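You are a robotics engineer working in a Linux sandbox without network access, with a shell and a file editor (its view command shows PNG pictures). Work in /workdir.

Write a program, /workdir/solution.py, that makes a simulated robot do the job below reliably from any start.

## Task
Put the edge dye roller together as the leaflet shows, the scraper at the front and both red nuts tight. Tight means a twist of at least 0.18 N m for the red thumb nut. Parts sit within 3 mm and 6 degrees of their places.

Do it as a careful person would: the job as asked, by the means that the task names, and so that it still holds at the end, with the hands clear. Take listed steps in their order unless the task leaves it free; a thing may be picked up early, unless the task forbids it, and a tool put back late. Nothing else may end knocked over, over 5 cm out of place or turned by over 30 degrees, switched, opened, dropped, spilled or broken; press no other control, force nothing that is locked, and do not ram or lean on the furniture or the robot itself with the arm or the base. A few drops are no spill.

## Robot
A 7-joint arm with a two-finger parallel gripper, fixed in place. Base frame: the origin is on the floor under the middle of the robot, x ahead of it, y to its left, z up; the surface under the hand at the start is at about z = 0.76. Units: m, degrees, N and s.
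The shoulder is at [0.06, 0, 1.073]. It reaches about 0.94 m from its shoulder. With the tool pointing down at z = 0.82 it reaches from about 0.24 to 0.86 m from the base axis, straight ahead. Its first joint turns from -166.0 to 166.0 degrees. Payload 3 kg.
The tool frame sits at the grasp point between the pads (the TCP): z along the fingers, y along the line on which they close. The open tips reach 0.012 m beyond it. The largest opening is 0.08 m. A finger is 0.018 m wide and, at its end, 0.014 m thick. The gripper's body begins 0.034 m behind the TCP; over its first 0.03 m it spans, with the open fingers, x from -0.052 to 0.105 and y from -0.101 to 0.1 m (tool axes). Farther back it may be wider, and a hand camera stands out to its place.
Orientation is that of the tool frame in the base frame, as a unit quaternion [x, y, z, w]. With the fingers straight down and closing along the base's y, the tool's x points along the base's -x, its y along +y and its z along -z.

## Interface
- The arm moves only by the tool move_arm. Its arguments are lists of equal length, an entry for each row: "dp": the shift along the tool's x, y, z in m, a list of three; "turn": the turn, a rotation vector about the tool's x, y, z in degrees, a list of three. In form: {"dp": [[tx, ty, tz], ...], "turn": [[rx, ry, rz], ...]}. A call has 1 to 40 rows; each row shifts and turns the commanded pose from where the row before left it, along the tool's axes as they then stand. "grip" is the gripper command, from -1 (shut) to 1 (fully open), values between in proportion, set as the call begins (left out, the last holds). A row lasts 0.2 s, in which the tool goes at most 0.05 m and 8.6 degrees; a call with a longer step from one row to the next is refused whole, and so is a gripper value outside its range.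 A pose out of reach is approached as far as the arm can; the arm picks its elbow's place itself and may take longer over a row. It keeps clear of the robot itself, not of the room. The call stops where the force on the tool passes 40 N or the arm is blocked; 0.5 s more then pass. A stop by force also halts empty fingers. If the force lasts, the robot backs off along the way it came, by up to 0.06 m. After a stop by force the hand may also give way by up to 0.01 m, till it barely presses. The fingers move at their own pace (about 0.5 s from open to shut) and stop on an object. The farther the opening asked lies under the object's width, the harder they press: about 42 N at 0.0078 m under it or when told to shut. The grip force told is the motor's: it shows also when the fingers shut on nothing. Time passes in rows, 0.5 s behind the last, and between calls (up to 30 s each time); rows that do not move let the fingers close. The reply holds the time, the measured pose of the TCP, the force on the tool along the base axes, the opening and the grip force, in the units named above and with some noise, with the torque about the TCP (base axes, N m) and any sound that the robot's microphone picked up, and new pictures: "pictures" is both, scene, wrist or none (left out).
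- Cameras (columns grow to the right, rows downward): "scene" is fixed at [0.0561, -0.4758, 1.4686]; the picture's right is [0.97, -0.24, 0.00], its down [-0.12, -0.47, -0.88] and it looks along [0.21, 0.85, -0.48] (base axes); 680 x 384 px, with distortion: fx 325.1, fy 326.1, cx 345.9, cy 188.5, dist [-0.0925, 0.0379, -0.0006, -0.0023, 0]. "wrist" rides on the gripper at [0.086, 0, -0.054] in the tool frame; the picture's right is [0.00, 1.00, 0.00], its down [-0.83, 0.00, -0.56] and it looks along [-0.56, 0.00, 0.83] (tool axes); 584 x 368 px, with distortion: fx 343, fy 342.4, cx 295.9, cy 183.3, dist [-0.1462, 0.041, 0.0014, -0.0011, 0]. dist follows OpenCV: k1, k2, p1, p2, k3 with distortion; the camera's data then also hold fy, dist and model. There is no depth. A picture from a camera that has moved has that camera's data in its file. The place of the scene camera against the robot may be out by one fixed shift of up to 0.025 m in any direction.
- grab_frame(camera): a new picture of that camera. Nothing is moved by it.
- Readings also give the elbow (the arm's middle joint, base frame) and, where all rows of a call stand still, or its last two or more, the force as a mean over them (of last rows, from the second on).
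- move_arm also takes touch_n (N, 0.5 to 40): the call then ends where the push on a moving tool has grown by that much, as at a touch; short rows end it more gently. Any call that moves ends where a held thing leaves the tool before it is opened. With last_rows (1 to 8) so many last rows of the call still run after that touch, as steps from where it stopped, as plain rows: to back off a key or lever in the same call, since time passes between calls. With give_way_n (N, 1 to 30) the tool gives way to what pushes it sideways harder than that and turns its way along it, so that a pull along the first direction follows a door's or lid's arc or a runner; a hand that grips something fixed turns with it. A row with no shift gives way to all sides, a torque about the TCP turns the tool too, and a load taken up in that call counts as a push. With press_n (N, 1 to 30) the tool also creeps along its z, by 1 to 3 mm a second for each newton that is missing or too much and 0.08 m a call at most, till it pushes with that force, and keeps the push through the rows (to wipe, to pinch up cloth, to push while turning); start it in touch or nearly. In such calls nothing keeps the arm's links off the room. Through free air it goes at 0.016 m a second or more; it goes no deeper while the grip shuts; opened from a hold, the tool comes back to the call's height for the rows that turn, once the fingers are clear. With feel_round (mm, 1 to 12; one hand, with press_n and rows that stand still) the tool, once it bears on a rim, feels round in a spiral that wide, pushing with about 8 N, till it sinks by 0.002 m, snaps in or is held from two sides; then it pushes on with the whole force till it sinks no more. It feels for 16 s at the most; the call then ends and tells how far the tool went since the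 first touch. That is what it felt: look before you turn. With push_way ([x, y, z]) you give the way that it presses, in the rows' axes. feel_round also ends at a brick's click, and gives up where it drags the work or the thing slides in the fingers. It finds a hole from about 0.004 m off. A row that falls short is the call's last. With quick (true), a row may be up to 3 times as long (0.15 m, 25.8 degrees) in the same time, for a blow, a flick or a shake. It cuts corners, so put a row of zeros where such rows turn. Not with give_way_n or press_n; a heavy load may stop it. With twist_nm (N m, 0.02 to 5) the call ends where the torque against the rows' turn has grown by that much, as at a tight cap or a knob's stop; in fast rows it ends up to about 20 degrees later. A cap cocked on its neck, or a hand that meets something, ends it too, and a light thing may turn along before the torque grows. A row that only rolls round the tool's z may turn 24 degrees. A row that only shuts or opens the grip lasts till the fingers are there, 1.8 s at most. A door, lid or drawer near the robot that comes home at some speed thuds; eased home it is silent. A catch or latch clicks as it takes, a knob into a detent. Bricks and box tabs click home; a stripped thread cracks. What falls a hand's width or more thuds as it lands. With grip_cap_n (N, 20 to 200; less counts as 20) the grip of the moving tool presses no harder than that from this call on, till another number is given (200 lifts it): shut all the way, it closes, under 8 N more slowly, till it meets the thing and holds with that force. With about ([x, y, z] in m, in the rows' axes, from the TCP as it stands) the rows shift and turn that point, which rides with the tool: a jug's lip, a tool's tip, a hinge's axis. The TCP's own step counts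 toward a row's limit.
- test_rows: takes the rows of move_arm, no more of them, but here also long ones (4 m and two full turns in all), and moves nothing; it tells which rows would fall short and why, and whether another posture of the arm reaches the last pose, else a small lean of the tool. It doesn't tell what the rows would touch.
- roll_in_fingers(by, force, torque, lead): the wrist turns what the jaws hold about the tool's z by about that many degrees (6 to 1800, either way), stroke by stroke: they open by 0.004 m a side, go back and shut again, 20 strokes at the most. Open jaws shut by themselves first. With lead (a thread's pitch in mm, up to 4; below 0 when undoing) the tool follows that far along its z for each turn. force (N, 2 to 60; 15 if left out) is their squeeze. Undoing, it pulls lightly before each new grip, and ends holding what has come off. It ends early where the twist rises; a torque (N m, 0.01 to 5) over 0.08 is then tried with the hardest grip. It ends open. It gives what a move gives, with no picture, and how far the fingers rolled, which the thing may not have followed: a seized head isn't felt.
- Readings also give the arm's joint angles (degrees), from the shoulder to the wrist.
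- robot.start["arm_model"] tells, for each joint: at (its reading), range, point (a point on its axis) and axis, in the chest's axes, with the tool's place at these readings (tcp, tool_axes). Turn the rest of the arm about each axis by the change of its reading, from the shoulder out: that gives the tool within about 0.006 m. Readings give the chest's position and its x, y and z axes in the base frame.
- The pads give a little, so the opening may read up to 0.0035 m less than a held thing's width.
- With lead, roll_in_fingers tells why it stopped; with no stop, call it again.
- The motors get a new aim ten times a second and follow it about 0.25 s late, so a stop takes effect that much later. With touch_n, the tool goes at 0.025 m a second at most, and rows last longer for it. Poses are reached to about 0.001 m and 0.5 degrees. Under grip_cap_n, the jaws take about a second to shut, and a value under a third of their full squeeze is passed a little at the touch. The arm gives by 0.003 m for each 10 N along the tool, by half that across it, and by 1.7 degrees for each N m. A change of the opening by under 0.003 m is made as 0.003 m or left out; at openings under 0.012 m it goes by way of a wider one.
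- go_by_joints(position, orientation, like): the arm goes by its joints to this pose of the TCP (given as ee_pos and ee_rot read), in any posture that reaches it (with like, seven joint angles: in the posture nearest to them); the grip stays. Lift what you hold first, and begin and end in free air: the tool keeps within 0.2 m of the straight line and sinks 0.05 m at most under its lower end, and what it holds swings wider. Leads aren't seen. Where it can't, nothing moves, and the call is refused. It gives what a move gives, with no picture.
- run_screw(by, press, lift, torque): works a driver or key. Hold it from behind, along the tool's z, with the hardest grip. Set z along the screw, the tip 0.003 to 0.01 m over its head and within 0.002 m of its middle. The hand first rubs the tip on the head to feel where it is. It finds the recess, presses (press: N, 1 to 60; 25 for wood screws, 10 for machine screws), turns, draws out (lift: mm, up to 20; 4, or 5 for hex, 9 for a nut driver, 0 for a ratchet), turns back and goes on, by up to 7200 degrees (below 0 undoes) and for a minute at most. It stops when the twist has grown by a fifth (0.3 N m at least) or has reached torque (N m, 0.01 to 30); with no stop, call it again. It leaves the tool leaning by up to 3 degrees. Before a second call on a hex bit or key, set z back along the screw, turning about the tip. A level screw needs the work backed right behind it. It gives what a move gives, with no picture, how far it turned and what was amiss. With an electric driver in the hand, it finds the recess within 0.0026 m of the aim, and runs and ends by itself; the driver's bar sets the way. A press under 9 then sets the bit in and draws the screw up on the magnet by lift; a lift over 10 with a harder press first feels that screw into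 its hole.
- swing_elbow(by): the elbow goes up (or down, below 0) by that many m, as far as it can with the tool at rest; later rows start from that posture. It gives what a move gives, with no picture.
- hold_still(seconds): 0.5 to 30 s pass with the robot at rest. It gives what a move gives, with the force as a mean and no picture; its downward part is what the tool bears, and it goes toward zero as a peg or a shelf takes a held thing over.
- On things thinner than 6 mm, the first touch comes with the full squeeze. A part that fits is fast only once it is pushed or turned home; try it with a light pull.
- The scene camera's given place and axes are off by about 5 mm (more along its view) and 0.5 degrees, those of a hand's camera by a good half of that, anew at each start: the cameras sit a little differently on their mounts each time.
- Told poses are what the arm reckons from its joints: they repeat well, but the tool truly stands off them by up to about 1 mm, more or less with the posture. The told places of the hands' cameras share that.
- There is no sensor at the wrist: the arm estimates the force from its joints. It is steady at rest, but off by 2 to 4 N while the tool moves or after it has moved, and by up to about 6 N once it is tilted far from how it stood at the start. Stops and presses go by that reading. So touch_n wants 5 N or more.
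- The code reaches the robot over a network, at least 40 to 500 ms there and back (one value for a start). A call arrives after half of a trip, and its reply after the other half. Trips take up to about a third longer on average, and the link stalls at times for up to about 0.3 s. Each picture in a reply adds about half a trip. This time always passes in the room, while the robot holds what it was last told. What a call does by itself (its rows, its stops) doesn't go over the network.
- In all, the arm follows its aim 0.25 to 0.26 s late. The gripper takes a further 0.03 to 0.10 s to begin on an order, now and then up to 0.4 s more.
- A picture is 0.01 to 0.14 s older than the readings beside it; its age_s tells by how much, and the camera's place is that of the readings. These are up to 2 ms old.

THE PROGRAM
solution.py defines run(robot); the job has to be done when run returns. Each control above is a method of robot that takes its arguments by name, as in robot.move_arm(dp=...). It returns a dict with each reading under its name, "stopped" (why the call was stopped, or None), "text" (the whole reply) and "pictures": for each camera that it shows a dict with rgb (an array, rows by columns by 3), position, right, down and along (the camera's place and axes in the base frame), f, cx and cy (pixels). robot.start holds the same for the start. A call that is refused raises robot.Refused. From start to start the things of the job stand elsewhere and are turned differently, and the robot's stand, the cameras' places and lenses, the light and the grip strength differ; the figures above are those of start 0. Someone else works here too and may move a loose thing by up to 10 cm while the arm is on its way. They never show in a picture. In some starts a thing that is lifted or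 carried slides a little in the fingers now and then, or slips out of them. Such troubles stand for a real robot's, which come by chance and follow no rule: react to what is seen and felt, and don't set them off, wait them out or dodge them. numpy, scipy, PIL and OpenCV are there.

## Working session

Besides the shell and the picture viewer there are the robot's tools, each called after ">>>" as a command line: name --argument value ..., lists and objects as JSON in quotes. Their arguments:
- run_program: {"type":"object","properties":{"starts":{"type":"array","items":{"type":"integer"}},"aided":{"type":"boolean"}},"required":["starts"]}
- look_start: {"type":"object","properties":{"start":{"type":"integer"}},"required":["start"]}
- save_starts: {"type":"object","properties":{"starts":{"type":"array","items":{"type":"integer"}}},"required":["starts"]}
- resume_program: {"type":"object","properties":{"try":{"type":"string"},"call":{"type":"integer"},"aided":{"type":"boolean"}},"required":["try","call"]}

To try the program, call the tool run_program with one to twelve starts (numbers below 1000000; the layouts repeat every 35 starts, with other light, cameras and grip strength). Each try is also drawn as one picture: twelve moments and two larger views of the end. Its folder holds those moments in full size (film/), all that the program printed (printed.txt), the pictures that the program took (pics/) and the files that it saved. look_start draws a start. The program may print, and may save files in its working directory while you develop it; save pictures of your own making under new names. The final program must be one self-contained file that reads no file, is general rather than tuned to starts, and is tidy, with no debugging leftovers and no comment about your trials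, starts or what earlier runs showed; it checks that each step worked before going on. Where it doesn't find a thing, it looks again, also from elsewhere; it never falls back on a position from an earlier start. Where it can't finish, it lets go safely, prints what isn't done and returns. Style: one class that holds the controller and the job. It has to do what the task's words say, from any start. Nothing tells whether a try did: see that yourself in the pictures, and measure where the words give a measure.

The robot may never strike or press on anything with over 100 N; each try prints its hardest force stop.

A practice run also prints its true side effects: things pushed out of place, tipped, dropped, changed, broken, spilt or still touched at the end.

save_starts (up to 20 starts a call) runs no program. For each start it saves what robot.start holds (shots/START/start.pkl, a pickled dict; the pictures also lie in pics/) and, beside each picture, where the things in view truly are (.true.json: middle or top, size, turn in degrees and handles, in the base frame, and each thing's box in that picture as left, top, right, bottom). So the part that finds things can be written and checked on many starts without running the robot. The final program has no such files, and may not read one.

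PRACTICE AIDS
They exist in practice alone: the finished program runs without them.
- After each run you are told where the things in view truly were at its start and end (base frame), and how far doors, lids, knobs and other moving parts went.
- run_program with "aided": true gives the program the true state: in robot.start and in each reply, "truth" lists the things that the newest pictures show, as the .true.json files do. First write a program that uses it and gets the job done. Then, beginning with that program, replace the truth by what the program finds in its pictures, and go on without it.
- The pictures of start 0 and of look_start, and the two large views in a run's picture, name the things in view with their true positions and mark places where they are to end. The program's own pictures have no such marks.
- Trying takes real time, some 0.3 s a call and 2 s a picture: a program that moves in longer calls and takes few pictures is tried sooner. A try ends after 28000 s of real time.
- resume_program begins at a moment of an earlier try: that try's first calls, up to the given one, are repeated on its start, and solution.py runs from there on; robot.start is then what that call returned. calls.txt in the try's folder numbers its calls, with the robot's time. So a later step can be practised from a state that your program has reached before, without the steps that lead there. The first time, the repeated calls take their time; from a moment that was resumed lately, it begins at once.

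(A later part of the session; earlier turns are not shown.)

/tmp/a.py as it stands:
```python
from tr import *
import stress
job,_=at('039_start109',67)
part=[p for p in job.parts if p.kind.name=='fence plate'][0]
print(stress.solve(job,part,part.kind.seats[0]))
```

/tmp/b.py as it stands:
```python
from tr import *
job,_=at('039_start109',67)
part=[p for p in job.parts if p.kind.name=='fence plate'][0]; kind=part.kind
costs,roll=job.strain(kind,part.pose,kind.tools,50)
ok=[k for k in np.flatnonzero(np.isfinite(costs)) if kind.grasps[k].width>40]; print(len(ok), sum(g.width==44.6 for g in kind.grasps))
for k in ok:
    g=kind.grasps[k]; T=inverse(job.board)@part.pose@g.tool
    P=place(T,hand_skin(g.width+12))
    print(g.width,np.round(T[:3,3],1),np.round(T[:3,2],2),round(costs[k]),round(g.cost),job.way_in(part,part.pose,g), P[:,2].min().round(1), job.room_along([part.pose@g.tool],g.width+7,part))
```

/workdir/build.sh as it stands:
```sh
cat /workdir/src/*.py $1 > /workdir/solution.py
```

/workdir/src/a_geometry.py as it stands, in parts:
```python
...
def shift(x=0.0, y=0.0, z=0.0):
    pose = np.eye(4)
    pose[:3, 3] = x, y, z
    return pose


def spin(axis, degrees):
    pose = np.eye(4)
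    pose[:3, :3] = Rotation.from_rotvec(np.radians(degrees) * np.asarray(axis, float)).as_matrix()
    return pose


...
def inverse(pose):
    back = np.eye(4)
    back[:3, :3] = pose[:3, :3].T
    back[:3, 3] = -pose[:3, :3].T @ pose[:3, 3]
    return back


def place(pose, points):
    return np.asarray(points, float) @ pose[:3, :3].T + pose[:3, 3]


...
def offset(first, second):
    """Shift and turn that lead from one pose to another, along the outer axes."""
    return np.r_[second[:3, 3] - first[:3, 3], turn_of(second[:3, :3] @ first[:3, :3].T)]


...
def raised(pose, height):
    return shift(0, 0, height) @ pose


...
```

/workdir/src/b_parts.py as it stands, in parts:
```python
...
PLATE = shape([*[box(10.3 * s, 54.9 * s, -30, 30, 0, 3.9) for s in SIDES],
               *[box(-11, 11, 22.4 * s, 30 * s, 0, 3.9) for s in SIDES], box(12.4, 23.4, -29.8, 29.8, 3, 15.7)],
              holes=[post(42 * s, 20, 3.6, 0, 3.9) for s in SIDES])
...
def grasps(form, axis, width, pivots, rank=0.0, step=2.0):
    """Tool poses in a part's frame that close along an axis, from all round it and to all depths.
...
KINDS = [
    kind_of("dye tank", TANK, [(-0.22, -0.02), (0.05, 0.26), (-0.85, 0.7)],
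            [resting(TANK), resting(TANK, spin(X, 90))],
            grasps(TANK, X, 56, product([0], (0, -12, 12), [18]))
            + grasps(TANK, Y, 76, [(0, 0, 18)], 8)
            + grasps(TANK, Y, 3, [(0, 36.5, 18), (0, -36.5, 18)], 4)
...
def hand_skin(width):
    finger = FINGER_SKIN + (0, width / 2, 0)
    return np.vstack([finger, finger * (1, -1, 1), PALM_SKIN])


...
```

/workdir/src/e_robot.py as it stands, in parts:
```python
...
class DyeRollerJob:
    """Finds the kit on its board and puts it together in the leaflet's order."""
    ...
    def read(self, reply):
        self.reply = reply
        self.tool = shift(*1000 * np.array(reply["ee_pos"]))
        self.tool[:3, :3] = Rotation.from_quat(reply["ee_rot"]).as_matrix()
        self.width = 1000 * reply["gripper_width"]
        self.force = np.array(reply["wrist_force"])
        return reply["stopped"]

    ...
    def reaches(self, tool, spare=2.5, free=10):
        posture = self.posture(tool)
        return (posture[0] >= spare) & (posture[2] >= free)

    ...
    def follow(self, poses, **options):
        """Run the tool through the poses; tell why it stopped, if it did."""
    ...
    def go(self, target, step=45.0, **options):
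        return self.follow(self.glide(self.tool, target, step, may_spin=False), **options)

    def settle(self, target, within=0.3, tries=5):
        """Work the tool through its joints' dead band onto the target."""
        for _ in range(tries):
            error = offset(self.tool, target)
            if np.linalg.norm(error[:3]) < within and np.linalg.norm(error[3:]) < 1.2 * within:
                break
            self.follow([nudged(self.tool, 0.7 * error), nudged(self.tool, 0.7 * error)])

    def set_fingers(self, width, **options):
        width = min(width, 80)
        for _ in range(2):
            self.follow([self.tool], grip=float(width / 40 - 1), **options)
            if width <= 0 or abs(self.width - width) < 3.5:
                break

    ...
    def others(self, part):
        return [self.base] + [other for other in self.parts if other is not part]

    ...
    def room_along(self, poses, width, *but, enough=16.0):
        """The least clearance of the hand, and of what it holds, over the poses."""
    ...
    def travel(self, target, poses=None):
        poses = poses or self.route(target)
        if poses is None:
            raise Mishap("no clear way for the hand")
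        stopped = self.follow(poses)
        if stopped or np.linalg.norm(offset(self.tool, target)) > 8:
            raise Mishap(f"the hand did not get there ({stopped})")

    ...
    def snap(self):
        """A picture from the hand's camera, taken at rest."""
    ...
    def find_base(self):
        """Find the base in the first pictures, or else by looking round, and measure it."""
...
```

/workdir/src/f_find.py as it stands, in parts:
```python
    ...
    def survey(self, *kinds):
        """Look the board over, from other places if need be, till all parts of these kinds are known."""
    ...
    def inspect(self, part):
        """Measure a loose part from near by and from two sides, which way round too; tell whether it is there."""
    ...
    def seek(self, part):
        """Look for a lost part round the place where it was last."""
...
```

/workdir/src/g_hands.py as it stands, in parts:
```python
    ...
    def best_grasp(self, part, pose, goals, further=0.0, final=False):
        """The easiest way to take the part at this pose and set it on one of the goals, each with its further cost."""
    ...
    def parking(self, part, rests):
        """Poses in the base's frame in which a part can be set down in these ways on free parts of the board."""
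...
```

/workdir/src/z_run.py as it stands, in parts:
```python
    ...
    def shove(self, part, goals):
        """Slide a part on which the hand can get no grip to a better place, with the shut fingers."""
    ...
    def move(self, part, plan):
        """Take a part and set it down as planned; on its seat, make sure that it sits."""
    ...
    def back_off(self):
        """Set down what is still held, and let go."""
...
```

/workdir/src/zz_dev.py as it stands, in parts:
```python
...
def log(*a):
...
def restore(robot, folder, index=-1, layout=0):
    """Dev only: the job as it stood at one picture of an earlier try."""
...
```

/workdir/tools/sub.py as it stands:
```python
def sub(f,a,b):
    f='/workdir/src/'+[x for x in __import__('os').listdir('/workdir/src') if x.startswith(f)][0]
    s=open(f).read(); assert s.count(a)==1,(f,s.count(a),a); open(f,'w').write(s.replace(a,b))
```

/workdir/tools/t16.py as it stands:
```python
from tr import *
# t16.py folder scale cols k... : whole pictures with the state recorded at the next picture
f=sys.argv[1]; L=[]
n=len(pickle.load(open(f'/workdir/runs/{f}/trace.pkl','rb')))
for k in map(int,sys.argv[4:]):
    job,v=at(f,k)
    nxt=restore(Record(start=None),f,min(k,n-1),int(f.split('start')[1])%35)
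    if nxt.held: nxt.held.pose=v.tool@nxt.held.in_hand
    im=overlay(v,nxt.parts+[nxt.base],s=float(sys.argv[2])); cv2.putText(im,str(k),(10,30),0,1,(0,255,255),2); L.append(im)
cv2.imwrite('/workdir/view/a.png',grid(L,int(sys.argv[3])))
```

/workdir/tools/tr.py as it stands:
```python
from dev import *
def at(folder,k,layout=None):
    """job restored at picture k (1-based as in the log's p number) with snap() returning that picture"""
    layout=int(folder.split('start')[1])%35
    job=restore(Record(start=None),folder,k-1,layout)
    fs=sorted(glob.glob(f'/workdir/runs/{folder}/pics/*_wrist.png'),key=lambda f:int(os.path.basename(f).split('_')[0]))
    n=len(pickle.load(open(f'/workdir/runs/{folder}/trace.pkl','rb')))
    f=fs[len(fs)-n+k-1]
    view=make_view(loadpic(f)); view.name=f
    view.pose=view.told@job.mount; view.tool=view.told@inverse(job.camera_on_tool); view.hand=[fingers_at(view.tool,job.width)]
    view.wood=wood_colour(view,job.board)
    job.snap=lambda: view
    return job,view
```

>>> resume_program --try "039_start109" --call 192

```text
start 109: the program ran to its end; ended at 1095 s after 192 calls; force stops 0; side effects: none; picture: runs/041_start109/film.png
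truly, at the start (base frame, m): dye tank middle [0.556, 0.395, 0.784], turned 114.0 degrees; orange scraper middle [0.429, 0.556, 0.788], turned -45.0 degrees; bearing block middle [0.421, 0.489, 0.789], turned 104.0 degrees; bearing block middle [0.445, 0.628, 0.791], turned -146.0 degrees; brass roller middle [0.737, 0.256, 0.794], turned -45.0 degrees; fence plate middle [0.811, 0.33, 0.777], turned -45.0 degrees; red thumb nut middle [0.808, 0.185, 0.781], turned -45.0 degrees; red thumb nut middle [0.851, 0.206, 0.781], turned -67.0 degrees; dye roller board middle [0.655, 0.415, 0.778], turned -45.0 degrees; dye roller base middle [0.677, 0.436, 0.81], turned -45.0 degrees
truly, at the end (base frame, m): dye tank middle [0.677, 0.436, 0.804], turned -45.0 degrees; orange scraper middle [0.66, 0.418, 0.812], turned -45.0 degrees; bearing block middle [0.707, 0.407, 0.811], turned -45.0 degrees; bearing block middle [0.647, 0.466, 0.811], turned 135.0 degrees; brass roller middle [0.677, 0.437, 0.825], turned -45.0 degrees; fence plate middle [0.87, 0.303, 0.777], turned -48.0 degrees; red thumb nut middle [0.808, 0.185, 0.781], turned -45.0 degrees; red thumb nut middle [0.851, 0.206, 0.781], turned -67.0 degrees; dye roller base middle [0.677, 0.436, 0.81], turned -45.0 degrees; dye roller board middle [0.656, 0.415, 0.778], turned -45.0 degrees; cobbler's hammer middle [0.988, 0.478, 0.774], turned -84.0 degrees; dye roller leaflet middle [1.113, 0.087, 0.893], turned -42.0 degrees; leather offcut middle [1.174, 0.494, 0.761], its own corners [[1.176, 0.547, 0.761], [1.15, 0.446, 0.761], [1.172, 0.44, 0.761], [1.197, 0.542, 0.761]], 100% lying open
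[c194 p2] NO GRASP fence plate
[c194 p2] SHOVE fence plate [-15.    25.98   0.  ] [236.18 -13.93  16.67 -50.12 159.02  19.47] [13.87 52.19  0.  ]
[c208 p4] NO GRASP fence plate
[c208 p4] SHOVE fence plate [-15.    25.98   0.  ] [235.12 -11.3   16.23 -50.2  159.    19.48] [14.25 53.64  0.  ]
[c221 p6] NO GRASP fence plate
[c221 p6] SHOVE fence plate [-15.    25.98   0.  ] [235.16 -10.51  16.33 -50.23 158.99  19.48] [14.25 53.64  0.  ]
[c237 p8] NO GRASP fence plate
[c237 p8] MISHAP there is no way to grip the fence plate
[c256 p16] NO GRASP fence plate
[c256 p16] MISHAP there is no way to grip the fence plate
[c274 p24] NO GRASP fence plate
[c274 p24] MISHAP there is no way to grip the fence plate
[c292 p32] NO GRASP fence plate
[c292 p32] MISHAP there is no way to grip the fence plate
[c310 p40] NO GRASP fence plate
[c310 p40] MISHAP there is no way to grip the fence plate
[c328 p48] NO GRASP fence plate
[c328 p48] MISHAP there is no way to grip the fence plate
[c346 p56] NO GRASP fence plate
[c346 p56] MISHAP there is no way to grip the fence plate
[c364 p64] NO GRASP fence plate
[c364 p64] MISHAP there is no way to grip the fence plate
[c382 p72] NO GRASP fence plate
[c382 p72] MISHAP there is no way to grip the fence plate
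```

```bash
cd /workdir; awk -F'[c ]' '$2>=190 && $2<=240' runs/041_start109/log.txt | grep -v "sits\|  base" | cut -c1-220
```

```text
[c194 p2] inspect fence plate 0.73 [ 0.04 -0.27  0.06 -0.19  0.43  0.08]
[c194 p2] NO GRASP fence plate
[c194 p2] SHOVE fence plate [-15.    25.98   0.  ] [236.18 -13.93  16.67 -50.12 159.02  19.47] [13.87 52.19  0.  ]
[c202 p2]    stopped: stopped in row 10: the force on the tool changed by as much as was asked; the commanded pose now lies on the r [-2.3 -1.5  1.2]
[c208 p4] inspect fence plate 0.73 [ 0.76  1.18 -0.46  0.12 -0.4  -0.24]
[c208 p4] NO GRASP fence plate
[c208 p4] SHOVE fence plate [-15.    25.98   0.  ] [235.12 -11.3   16.23 -50.2  159.    19.48] [14.25 53.64  0.  ]
[c215 p4]    stopped: stopped in row 9: the force on the tool changed by as much as was asked; the commanded pose now lies on the ro [-1.5 -0.8  2.3]
[c221 p6] inspect fence plate 0.73 [ 0.58  0.53  0.09  0.01 -0.   -0.18]
[c221 p6] NO GRASP fence plate
[c221 p6] SHOVE fence plate [-15.    25.98   0.  ] [235.16 -10.51  16.33 -50.23 158.99  19.48] [14.25 53.64  0.  ]
[c231 p6]    stopped: stopped in row 13: the force on the tool changed by as much as was asked; the commanded pose now lies on the r [-1.5 -1.4  1.8]
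[c237 p8] inspect fence plate 0.68 [  3.26   6.37   3.57 131.98 122.27   1.48]
[c237 p8] NO GRASP fence plate
[c237 p8] MISHAP there is no way to grip the fence plate
```

```bash
cd /workdir; cat > exp/s2.py <<'E'


def run(robot):
    job = restore(robot, "039_start109", 66, 4)
    part = [p for p in job.parts if p.kind.name == "fence plate"][0]
    def state(tag):
        job.read(robot.hold_still(seconds=0.6))
        view = job.snap()
        t = {e["name"]: e for e in job.reply["truth"]}
        print(tag, np.round(place(inverse(job.board), job.tool[:3, 3]), 1), "F", np.round(job.force @ job.board[:3, :3]),
              [(np.round(place(inverse(job.board), 1000 * np.array(t[n]["centre"]))), t[n]["yaw"]) for n in t if n[-6:] in (" plate", " board")])
    spot = place(part.pose, (-22, 0, 3.9))
    heading = np.degrees(np.arctan2(*(spot - job.shoulder)[1::-1]))
    job.set_fingers(0)
    for lean, roll in product(range(0, 46, 6), range(0, 360, 15)):
        turn = spin(Z, heading) @ spin(Y, 180 - lean) @ spin(Z, roll)
        H = place(turn, hand_skin(0))
        low = H[H[:, 2] < H[:, 2].min() + 0.5].mean(0)
        tool = shift(*spot - low) @ turn
        if job.reaches(np.array([tool, raised(tool, 30)])).all() and job.room_along([tool], 0, part) > 2 and job.room_along([raised(tool, 3)], 0) > 2:
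            break
    print(lean, roll)
    job.travel(raised(tool, 30)); job.settle(raised(tool, 30))
    print(job.go(raised(tool, -4), 2, touch_n=6)); state("down")
    way = job.board[:3, :3] @ (-6, -6, 0)
    for press in (2, 4, 6):
        job.follow([shift(*way * t) @ job.tool for t in np.arange(0.1, 2.01, 0.1)], press_n=press, push_way=(-Z @ job.tool[:3, :3]).tolist())
        state(f"press {press}")
    job.go(raised(job.tool, 30), 4); state("up")
E
sh build.sh exp/s2.py
```

```text
(no output)
```

>>> resume_program --try "039_start109" --call 192 --aided true

```text
start 109: the program ran to its end; ended at 417 s after 22 calls; force stops 0; side effects: none; picture: runs/042_start109/film.png
truly, at the start (base frame, m): dye tank middle [0.556, 0.395, 0.784], turned 114.0 degrees; orange scraper middle [0.429, 0.556, 0.788], turned -45.0 degrees; bearing block middle [0.421, 0.489, 0.789], turned 104.0 degrees; bearing block middle [0.445, 0.628, 0.791], turned -146.0 degrees; brass roller middle [0.737, 0.256, 0.794], turned -45.0 degrees; fence plate middle [0.811, 0.33, 0.777], turned -45.0 degrees; red thumb nut middle [0.808, 0.185, 0.781], turned -45.0 degrees; red thumb nut middle [0.851, 0.206, 0.781], turned -67.0 degrees; dye roller board middle [0.655, 0.415, 0.778], turned -45.0 degrees; dye roller base middle [0.677, 0.436, 0.81], turned -45.0 degrees
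truly, at the end (base frame, m): dye tank middle [0.677, 0.436, 0.804], turned -45.0 degrees; orange scraper middle [0.66, 0.418, 0.812], turned -45.0 degrees; bearing block middle [0.707, 0.407, 0.811], turned -45.0 degrees; bearing block middle [0.647, 0.466, 0.811], turned 135.0 degrees; brass roller middle [0.677, 0.437, 0.825], turned -45.0 degrees; fence plate middle [0.859, 0.295, 0.777], turned -45.0 degrees; red thumb nut middle [0.851, 0.206, 0.781], turned -67.0 degrees; dye roller base middle [0.677, 0.436, 0.81], turned -45.0 degrees; dye roller board middle [0.655, 0.415, 0.778], turned -45.0 degrees; cobbler's hammer middle [0.988, 0.478, 0.774], turned -84.0 degrees; dye roller leaflet middle [1.113, 0.087, 0.893], turned -42.0 degrees; leather offcut middle [1.174, 0.494, 0.761], its own corners [[1.176, 0.547, 0.761], [1.15, 0.446, 0.761], [1.172, 0.44, 0.761], [1.197, 0.542, 0.761]], 100% lying open
24 0
stopped in row 18: the force on the tool changed by as much as was asked; the commanded pose now lies on the row's line, as far along as the tool got
down [212.8  36.4  18.2] F [-0. -2.  2.] [(array([234.,  33.,   7.]), -46.0), (array([  0., -30.,   8.]), -45.0)]
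press 2 [200.9  24.6  18. ] F [ 2. -2.  4.] [(array([232.,  31.,   7.]), -46.0), (array([  0., -30.,   8.]), -45.0)]
press 4 [190.1  13.5  18. ] F [ 2. -0.  4.] [(array([230.,  29.,   7.]), -45.0), (array([ -0., -31.,   8.]), -45.0)]
press 6 [181.9   5.5  19.2] F [11. 16.  6.] [(array([229.,  28.,   7.]), -45.0), (array([ -0., -31.,   8.]), -45.0)]
up [178.2   1.3  43.7] F [ 0. -1. -1.] [(array([229.,  28.,   7.]), -45.0), (array([ -0., -31.,   8.]), -45.0)]
```

```bash
cd /workdir/tools; export OMP_NUM_THREADS=1 OPENBLAS_NUM_THREADS=1; cat > /tmp/e.py <<'E'
from sub import sub
sub('b_','''            + grasps(PLATE, X, 44.6, [(-32.6, 0, 2)], 20, 1.0),''','''            + grasps(PLATE, Y, 60, product((-20, -40), [0], [2]), 10, 1.0) + grasps(PLATE, X, 44.6, [(-32.6, 0, 2)], 20, 1.0),''')
sub('z_','''            start, meet = (shift(*-backs[np.argmax(gaps < gap)] * ahead) @ tool for gap in (4.5, -1))
''','''            near, into = (backs[np.argmax(gaps < gap)] for gap in (4.5, -1))
            start, meet = (shift(*-back * ahead) @ tool for back in (near, into))
''')
sub('z_','''            if (gaps.min() < -1.5 and self.reaches''','''            if (gaps.min() < -1.5 and near - into < 8 and self.reaches''')
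E
PYTHONPATH=. python /tmp/e.py; (timeout 300 python stress.py 4 100 4 > /tmp/s4.txt 2>&1 &); PYTHONPATH=.:$PYTHONPATH timeout 300 python /tmp/a.py; sleep 20; cat /tmp/s4.txt; sed -i 's/width>40\]/width==60]/' /tmp/b.py;  PYTHONPATH=.:$PYTHONPATH python /tmp/b.py | head -30
```

```text
['TOPPLE', 'FAIL']
4 [242, 38, 0, 0, 0, 0] TOPPLE | FAIL
0 3532
```

```bash
cd /workdir/tools; cat > /tmp/e.py <<'E'
from sub import sub
sub('b_','''grasps(PLATE, Y, 60, product((-20, -40), [0], [2]), 10, 1.0) + ''','')
E
PYTHONPATH=. python /tmp/e.py; cd ..; cat > exp/s3.py <<'E'


def run(robot):
    job = DyeRollerJob(robot)
    job.find_base()
    job.survey(*KINDS)
    def where(p): return np.round(offset(np.eye(4), inverse(job.board) @ p.pose), 1)
    for name in ("fence plate", "bearing block", "thumb nut", "dye tank"):
        part = min([p for p in job.parts if p.kind.name == name], key=lambda p: place(p.pose, p.form.middle)[2])
        kind = part.kind
        try:
            job.inspect(part)
            if name == "fence plate":
                costs = kind.costs
                kind.costs = np.array([g.cost + (0 if g.width == 44.6 else 1e4) for g in kind.grasps])
                plan = job.best_grasp(part, part.pose, [g @ t for g in job.parking(part, kind.parks) for t in kind.twins])
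                job.move(part, plan); kind.costs = costs
                log("W44", where(part), job.inspect(part), where(part))
            log("BEFORE", name, where(part))
            job.next_move = lambda *a: True
            job.shove(part, None)
            log("EXPECTED", where(part))
            if not job.inspect(part):
                job.parts = job.others(part)[1:]; job.seek(part); part = job.parts[-1]; log("SOUGHT")
            log("AFTER", where(part))
        except Mishap as m:
            log("MISHAP", m); job.back_off()
E
sh build.sh exp/s3.py
```

```text
(no output)
```

>>> run_program --starts '[3,34]' --aided true

```text
start 3: the program ran to its end; ended at 290 s after 114 calls; force stops 0; side effects: none; picture: runs/043_start3/film.png
truly, at the start (base frame, m): dye tank middle [0.528, 0.212, 0.784], turned -169.0 degrees; orange scraper middle [0.358, 0.415, 0.788], turned -45.0 degrees; bearing block middle [0.49, 0.422, 0.791], turned -93.0 degrees; bearing block middle [0.369, 0.543, 0.767], turned 129.0 degrees; brass roller middle [0.666, 0.115, 0.794], turned -45.0 degrees; fence plate middle [0.74, 0.189, 0.777], turned -45.0 degrees; red thumb nut middle [0.737, 0.044, 0.781], turned -45.0 degrees; red thumb nut middle [0.811, 0.111, 0.781], turned -45.0 degrees; dye roller base middle [0.606, 0.295, 0.81], turned -45.0 degrees; dye roller board middle [0.585, 0.274, 0.778], turned -45.0 degrees
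truly, at the end (base frame, m): dye tank middle [0.528, 0.212, 0.784], turned -169.0 degrees; orange scraper middle [0.358, 0.415, 0.788], turned -45.0 degrees; bearing block middle [0.49, 0.422, 0.791], turned -93.0 degrees; bearing block middle [0.354, 0.518, 0.767], turned 136.0 degrees; brass roller middle [0.666, 0.115, 0.794], turned -45.0 degrees; fence plate middle [0.427, 0.301, 0.777], turned -34.0 degrees; red thumb nut middle [0.746, 0.113, 0.781], turned -48.0 degrees; red thumb nut middle [0.811, 0.111, 0.781], turned -45.0 degrees; dye roller board middle [0.585, 0.274, 0.778], turned -45.0 degrees; dye roller base middle [0.606, 0.295, 0.81], turned -45.0 degrees
[c30 p15] PARK fence plate 10015.33 78 [  14.94    0.     16.95   -0.   -174.     -0.  ] [-140.    -66.95    0.01    0.      0.     14.97]
[c58 p21] W44 [-140.   -66.9   -0.    -0.    -0.    15. ] True [-140.2  -66.7   -0.    -0.2   -0.1   14.9]
[c58 p21] BEFORE fence plate [-140.2  -66.7   -0.    -0.2   -0.1   14.9]
[c58 p21] SHOVE fence plate [  9.55 -54.16   0.  ] [-147.76  -23.84   12.83 -114.52 -138.87   -0.  ] [-34.96 -49.99   0.  ]
[c66 p21] EXPECTED [-130.6 -120.9   -0.    -0.2   -0.1   14.9]
[c70 p23] AFTER [-130.3 -121.9   -0.    -0.1   -0.1   11.2]
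[c74 p25] BEFORE bearing block [-322.     4.2   -2.4 -121.9   11.3  121.5]
[c74 p25] SHOVE bearing block [  5.21 -29.54   0.  ] [-351.64   54.04    3.59 -127.7   126.85    0.  ] [-20.63 -29.5    0.  ]
[c81 p25] EXPECTED [-316.8  -25.3   -2.4 -121.9   11.3  121.5]
[c85 p27] AFTER [-314.   -19.7   -2.   126.3    0.8 -127. ]
[c89 p29] BEFORE thumb nut [270.1 -85.2   0.2  -0.4   0.2 119.8]
[c89 p29] SHOVE thumb nut [  5.21 -29.54   0.  ] [262.98 -45.25  13.2   17.61 179.14   0.  ] [-20.63 -29.5    0.  ]
[c98 p29] EXPECTED [ 275.3 -114.7    0.2   -0.4    0.2  119.8]
[c108 p34] SOUGHT
[c108 p34] AFTER [228.  -29.1  -0.6   1.2   0.5  -3.7]
[c112 p36] BEFORE dye tank [   4.1 -114.1    0.1    0.5   -0.2 -123.9]
[c112 p36] MISHAP there is no way to grip the dye tank

start 34: the program ran to its end; ended at 273 s after 92 calls; force stops 0; side effects: none; picture: runs/043_start34/film.png
truly, at the start (base frame, m): dye tank middle [0.489, 0.553, 0.784], turned 137.0 degrees; orange scraper middle [0.394, 0.592, 0.788], turned -45.0 degrees; bearing block middle [0.502, 0.668, 0.791], turned 74.0 degrees; bearing block middle [0.529, 0.432, 0.791], turned 120.0 degrees; brass roller middle [0.689, 0.297, 0.791], turned 39.0 degrees; fence plate middle [0.776, 0.366, 0.777], turned -45.0 degrees; red thumb nut middle [0.772, 0.221, 0.781], turned -45.0 degrees; red thumb nut middle [0.824, 0.251, 0.781], turned -143.0 degrees; dye roller board middle [0.62, 0.451, 0.778], turned -45.0 degrees; dye roller base middle [0.641, 0.472, 0.81], turned -45.0 degrees
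truly, at the end (base frame, m): dye tank middle [0.489, 0.553, 0.784], turned 137.0 degrees; orange scraper middle [0.394, 0.592, 0.788], turned -45.0 degrees; bearing block middle [0.502, 0.668, 0.791], turned 74.0 degrees; bearing block middle [0.528, 0.435, 0.791], turned 118.0 degrees; dye roller base middle [0.641, 0.472, 0.81], turned -45.0 degrees; dye roller board middle [0.62, 0.451, 0.778], turned -45.0 degrees; suede shoulder bag middle [0.666, 0.896, 0.788]
[c26 p13] PARK fence plate 10020.16 78 [ 15.71   0.    18.76   0.   168.     0.  ] [210.     3.05  -0.01   0.     0.    15.14]
[c34 p14] MISHAP no clear way for the hand
[c43 p16] BEFORE bearing block [ -50.9 -107.2    0.2    0.2    0.8  164.9]
[c43 p16] SHOVE bearing block [-28.19 -10.26   0.  ] [  -0.13  -88.5    15.2   -26.81 -176.43  -13.96] [-33.95  15.93   0.  ]
[c54 p16] EXPECTED [ -79.1 -117.4    0.2    0.2    0.8  164.9]
[c64 p21] SOUGHT
[c64 p21] AFTER [ -53.8 -106.6    0.3    0.1    0.1  163.2]
[c68 p23] BEFORE thumb nut [270.2 -84.3   0.   -0.8   0.2 147.6]
[c68 p23] SHOVE thumb nut [  5.21 -29.54   0.  ] [263.28 -45.78  12.96 -27.17 177.94   0.  ] [-20.72 -29.44   0.  ]
[c76 p23] EXPECTED [ 275.4 -113.8    0.    -0.8    0.2  147.6]
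[c86 p28] SOUGHT
[c86 p28] AFTER [ 276.6 -102.8    6.3   37.7   56.5  -58.9]
[c90 p30] BEFORE dye tank [-165.1  -49.8   -0.3   -0.1    0.7 -178.5]
[c90 p30] MISHAP there is no way to grip the dye tank
```

```bash
cd /workdir; awk -F'[c ]' '$2>=24 && $2<=56' runs/043_start34/log.txt | cut -c1-200; cd tools; export OMP_NUM_THREADS=1 OPENBLAS_NUM_THREADS=1; python t16.py 043_start34 1 2 14 15 16 17
```

```text
[c26 p13] inspect fence plate 0.69 [-0.31  0.11  0.65 -0.36  0.13  0.02]
[c26 p13] PARK fence plate 10020.16 78 [ 15.71   0.    18.76   0.   168.     0.  ] [210.     3.05  -0.01   0.     0.    15.14]
[c29 p14] refit fence plate 0.53 0.56 [-0.08 -0.06 -0.53  0.04 -0.16  0.  ] 339.0
[c33 p14] gripped 59.4 38.1 [-2.2  0.1 -1.3] [ 0.43 -0.06 -0.09  0.05 -0.14  0.1 ]
[c34 p14] MISHAP no clear way for the hand
[c37 p14]    stopped: stopped in row 18: the force on the tool changed by as much as was asked; the commanded pose now lies on the r [-0.1  0.9 -0.4]
[c43 p16] inspect bearing block 0.68 [-0.25  0.    0.42  0.03  0.51  0.22]
[c43 p16] BEFORE bearing block [ -50.9 -107.2    0.2    0.2    0.8  164.9]
[c43 p16] SHOVE bearing block [-28.19 -10.26   0.  ] [  -0.13  -88.5    15.2   -26.81 -176.43  -13.96] [-33.95  15.93   0.  ]
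[c54 p16] EXPECTED [ -79.1 -117.4    0.2    0.2    0.8  164.9]
```

View /workdir/view/a.png

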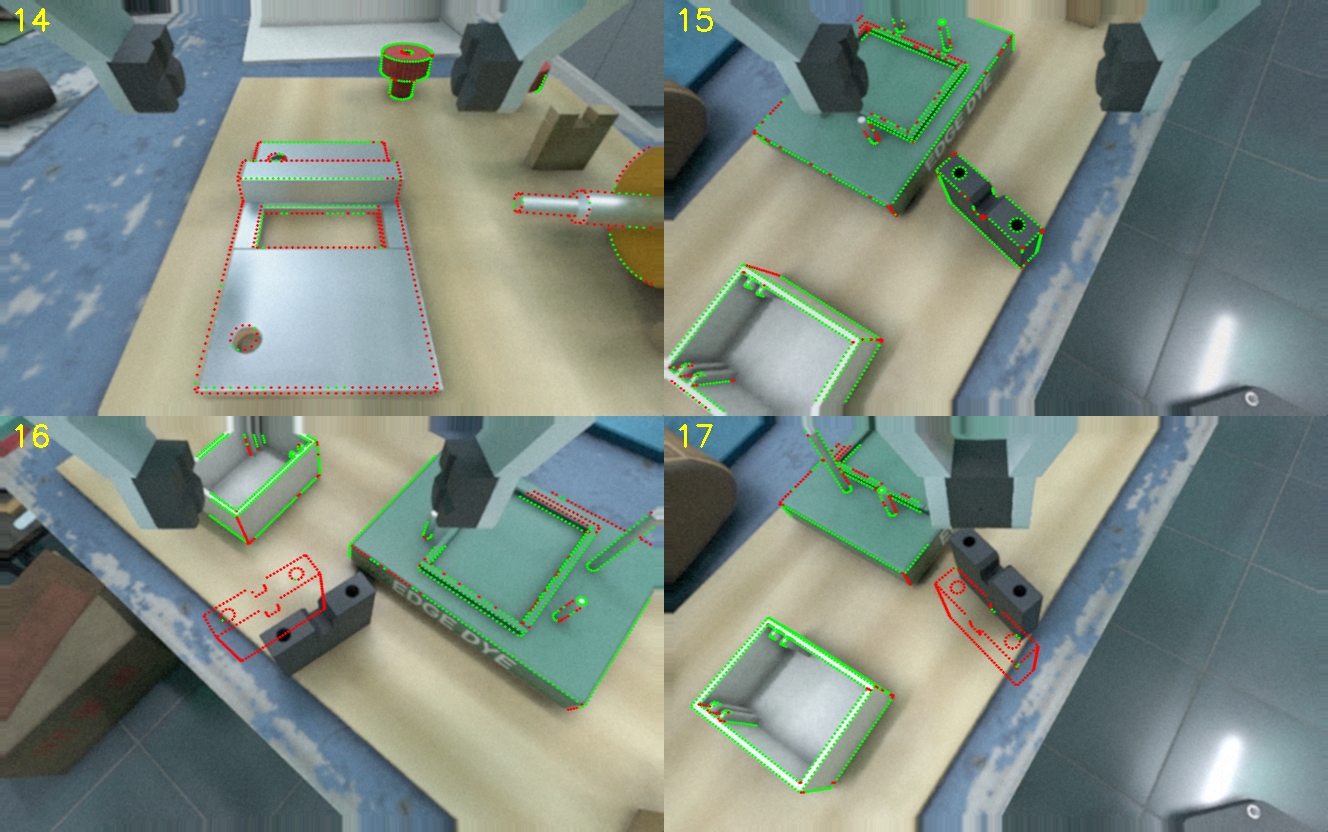

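```bash
cd /workdir && sh build.sh && wc -l solution.py src/* && ls && cat build.sh tidy.py
```

```text
  1765 solution.py
   216 src/a_geometry.py
   196 src/b_parts.py
   154 src/c_vision.py
   220 src/d_search.py
   298 src/e_robot.py
    86 src/f_find.py
   250 src/g_hands.py
    68 src/h_nuts.py
   216 src/z_run.py
    61 src/zz_dev.py
  3530 total
build.sh
exp
pics
runs
shots
solution.py
src
src_old1
src_old2
src_old3
src_old4
src_old5
start0
tidy.py
tools
view
cat /workdir/src/*.py $1 > /workdir/solution.py
import glob,re,ast
s=''.join(open(f).read() for f in sorted(glob.glob('/workdir/src/*.py')) if 'zz_dev' not in f)
s=s.replace('''            if stopped:
                log("   stopped:", stopped[:110], self.force)
''','')
s=s.replace('''            except Mishap as mishap:
                log("ASIDE FAILED", mishap)
''','''            except Mishap:
''')
s=''.join(l for l in s.splitlines(True) if not l.lstrip().startswith('log('))
s=s.rstrip()+'\n'
ast.parse(s)
assert not re.search(r'(?<![.\w])log\(',s)
open('/workdir/solution.py','w').write(s)
print(len(s.splitlines()),'lines; longest',max(map(len,s.splitlines())), sum(len(l)>120 for l in s.splitlines()),'over 120')
```

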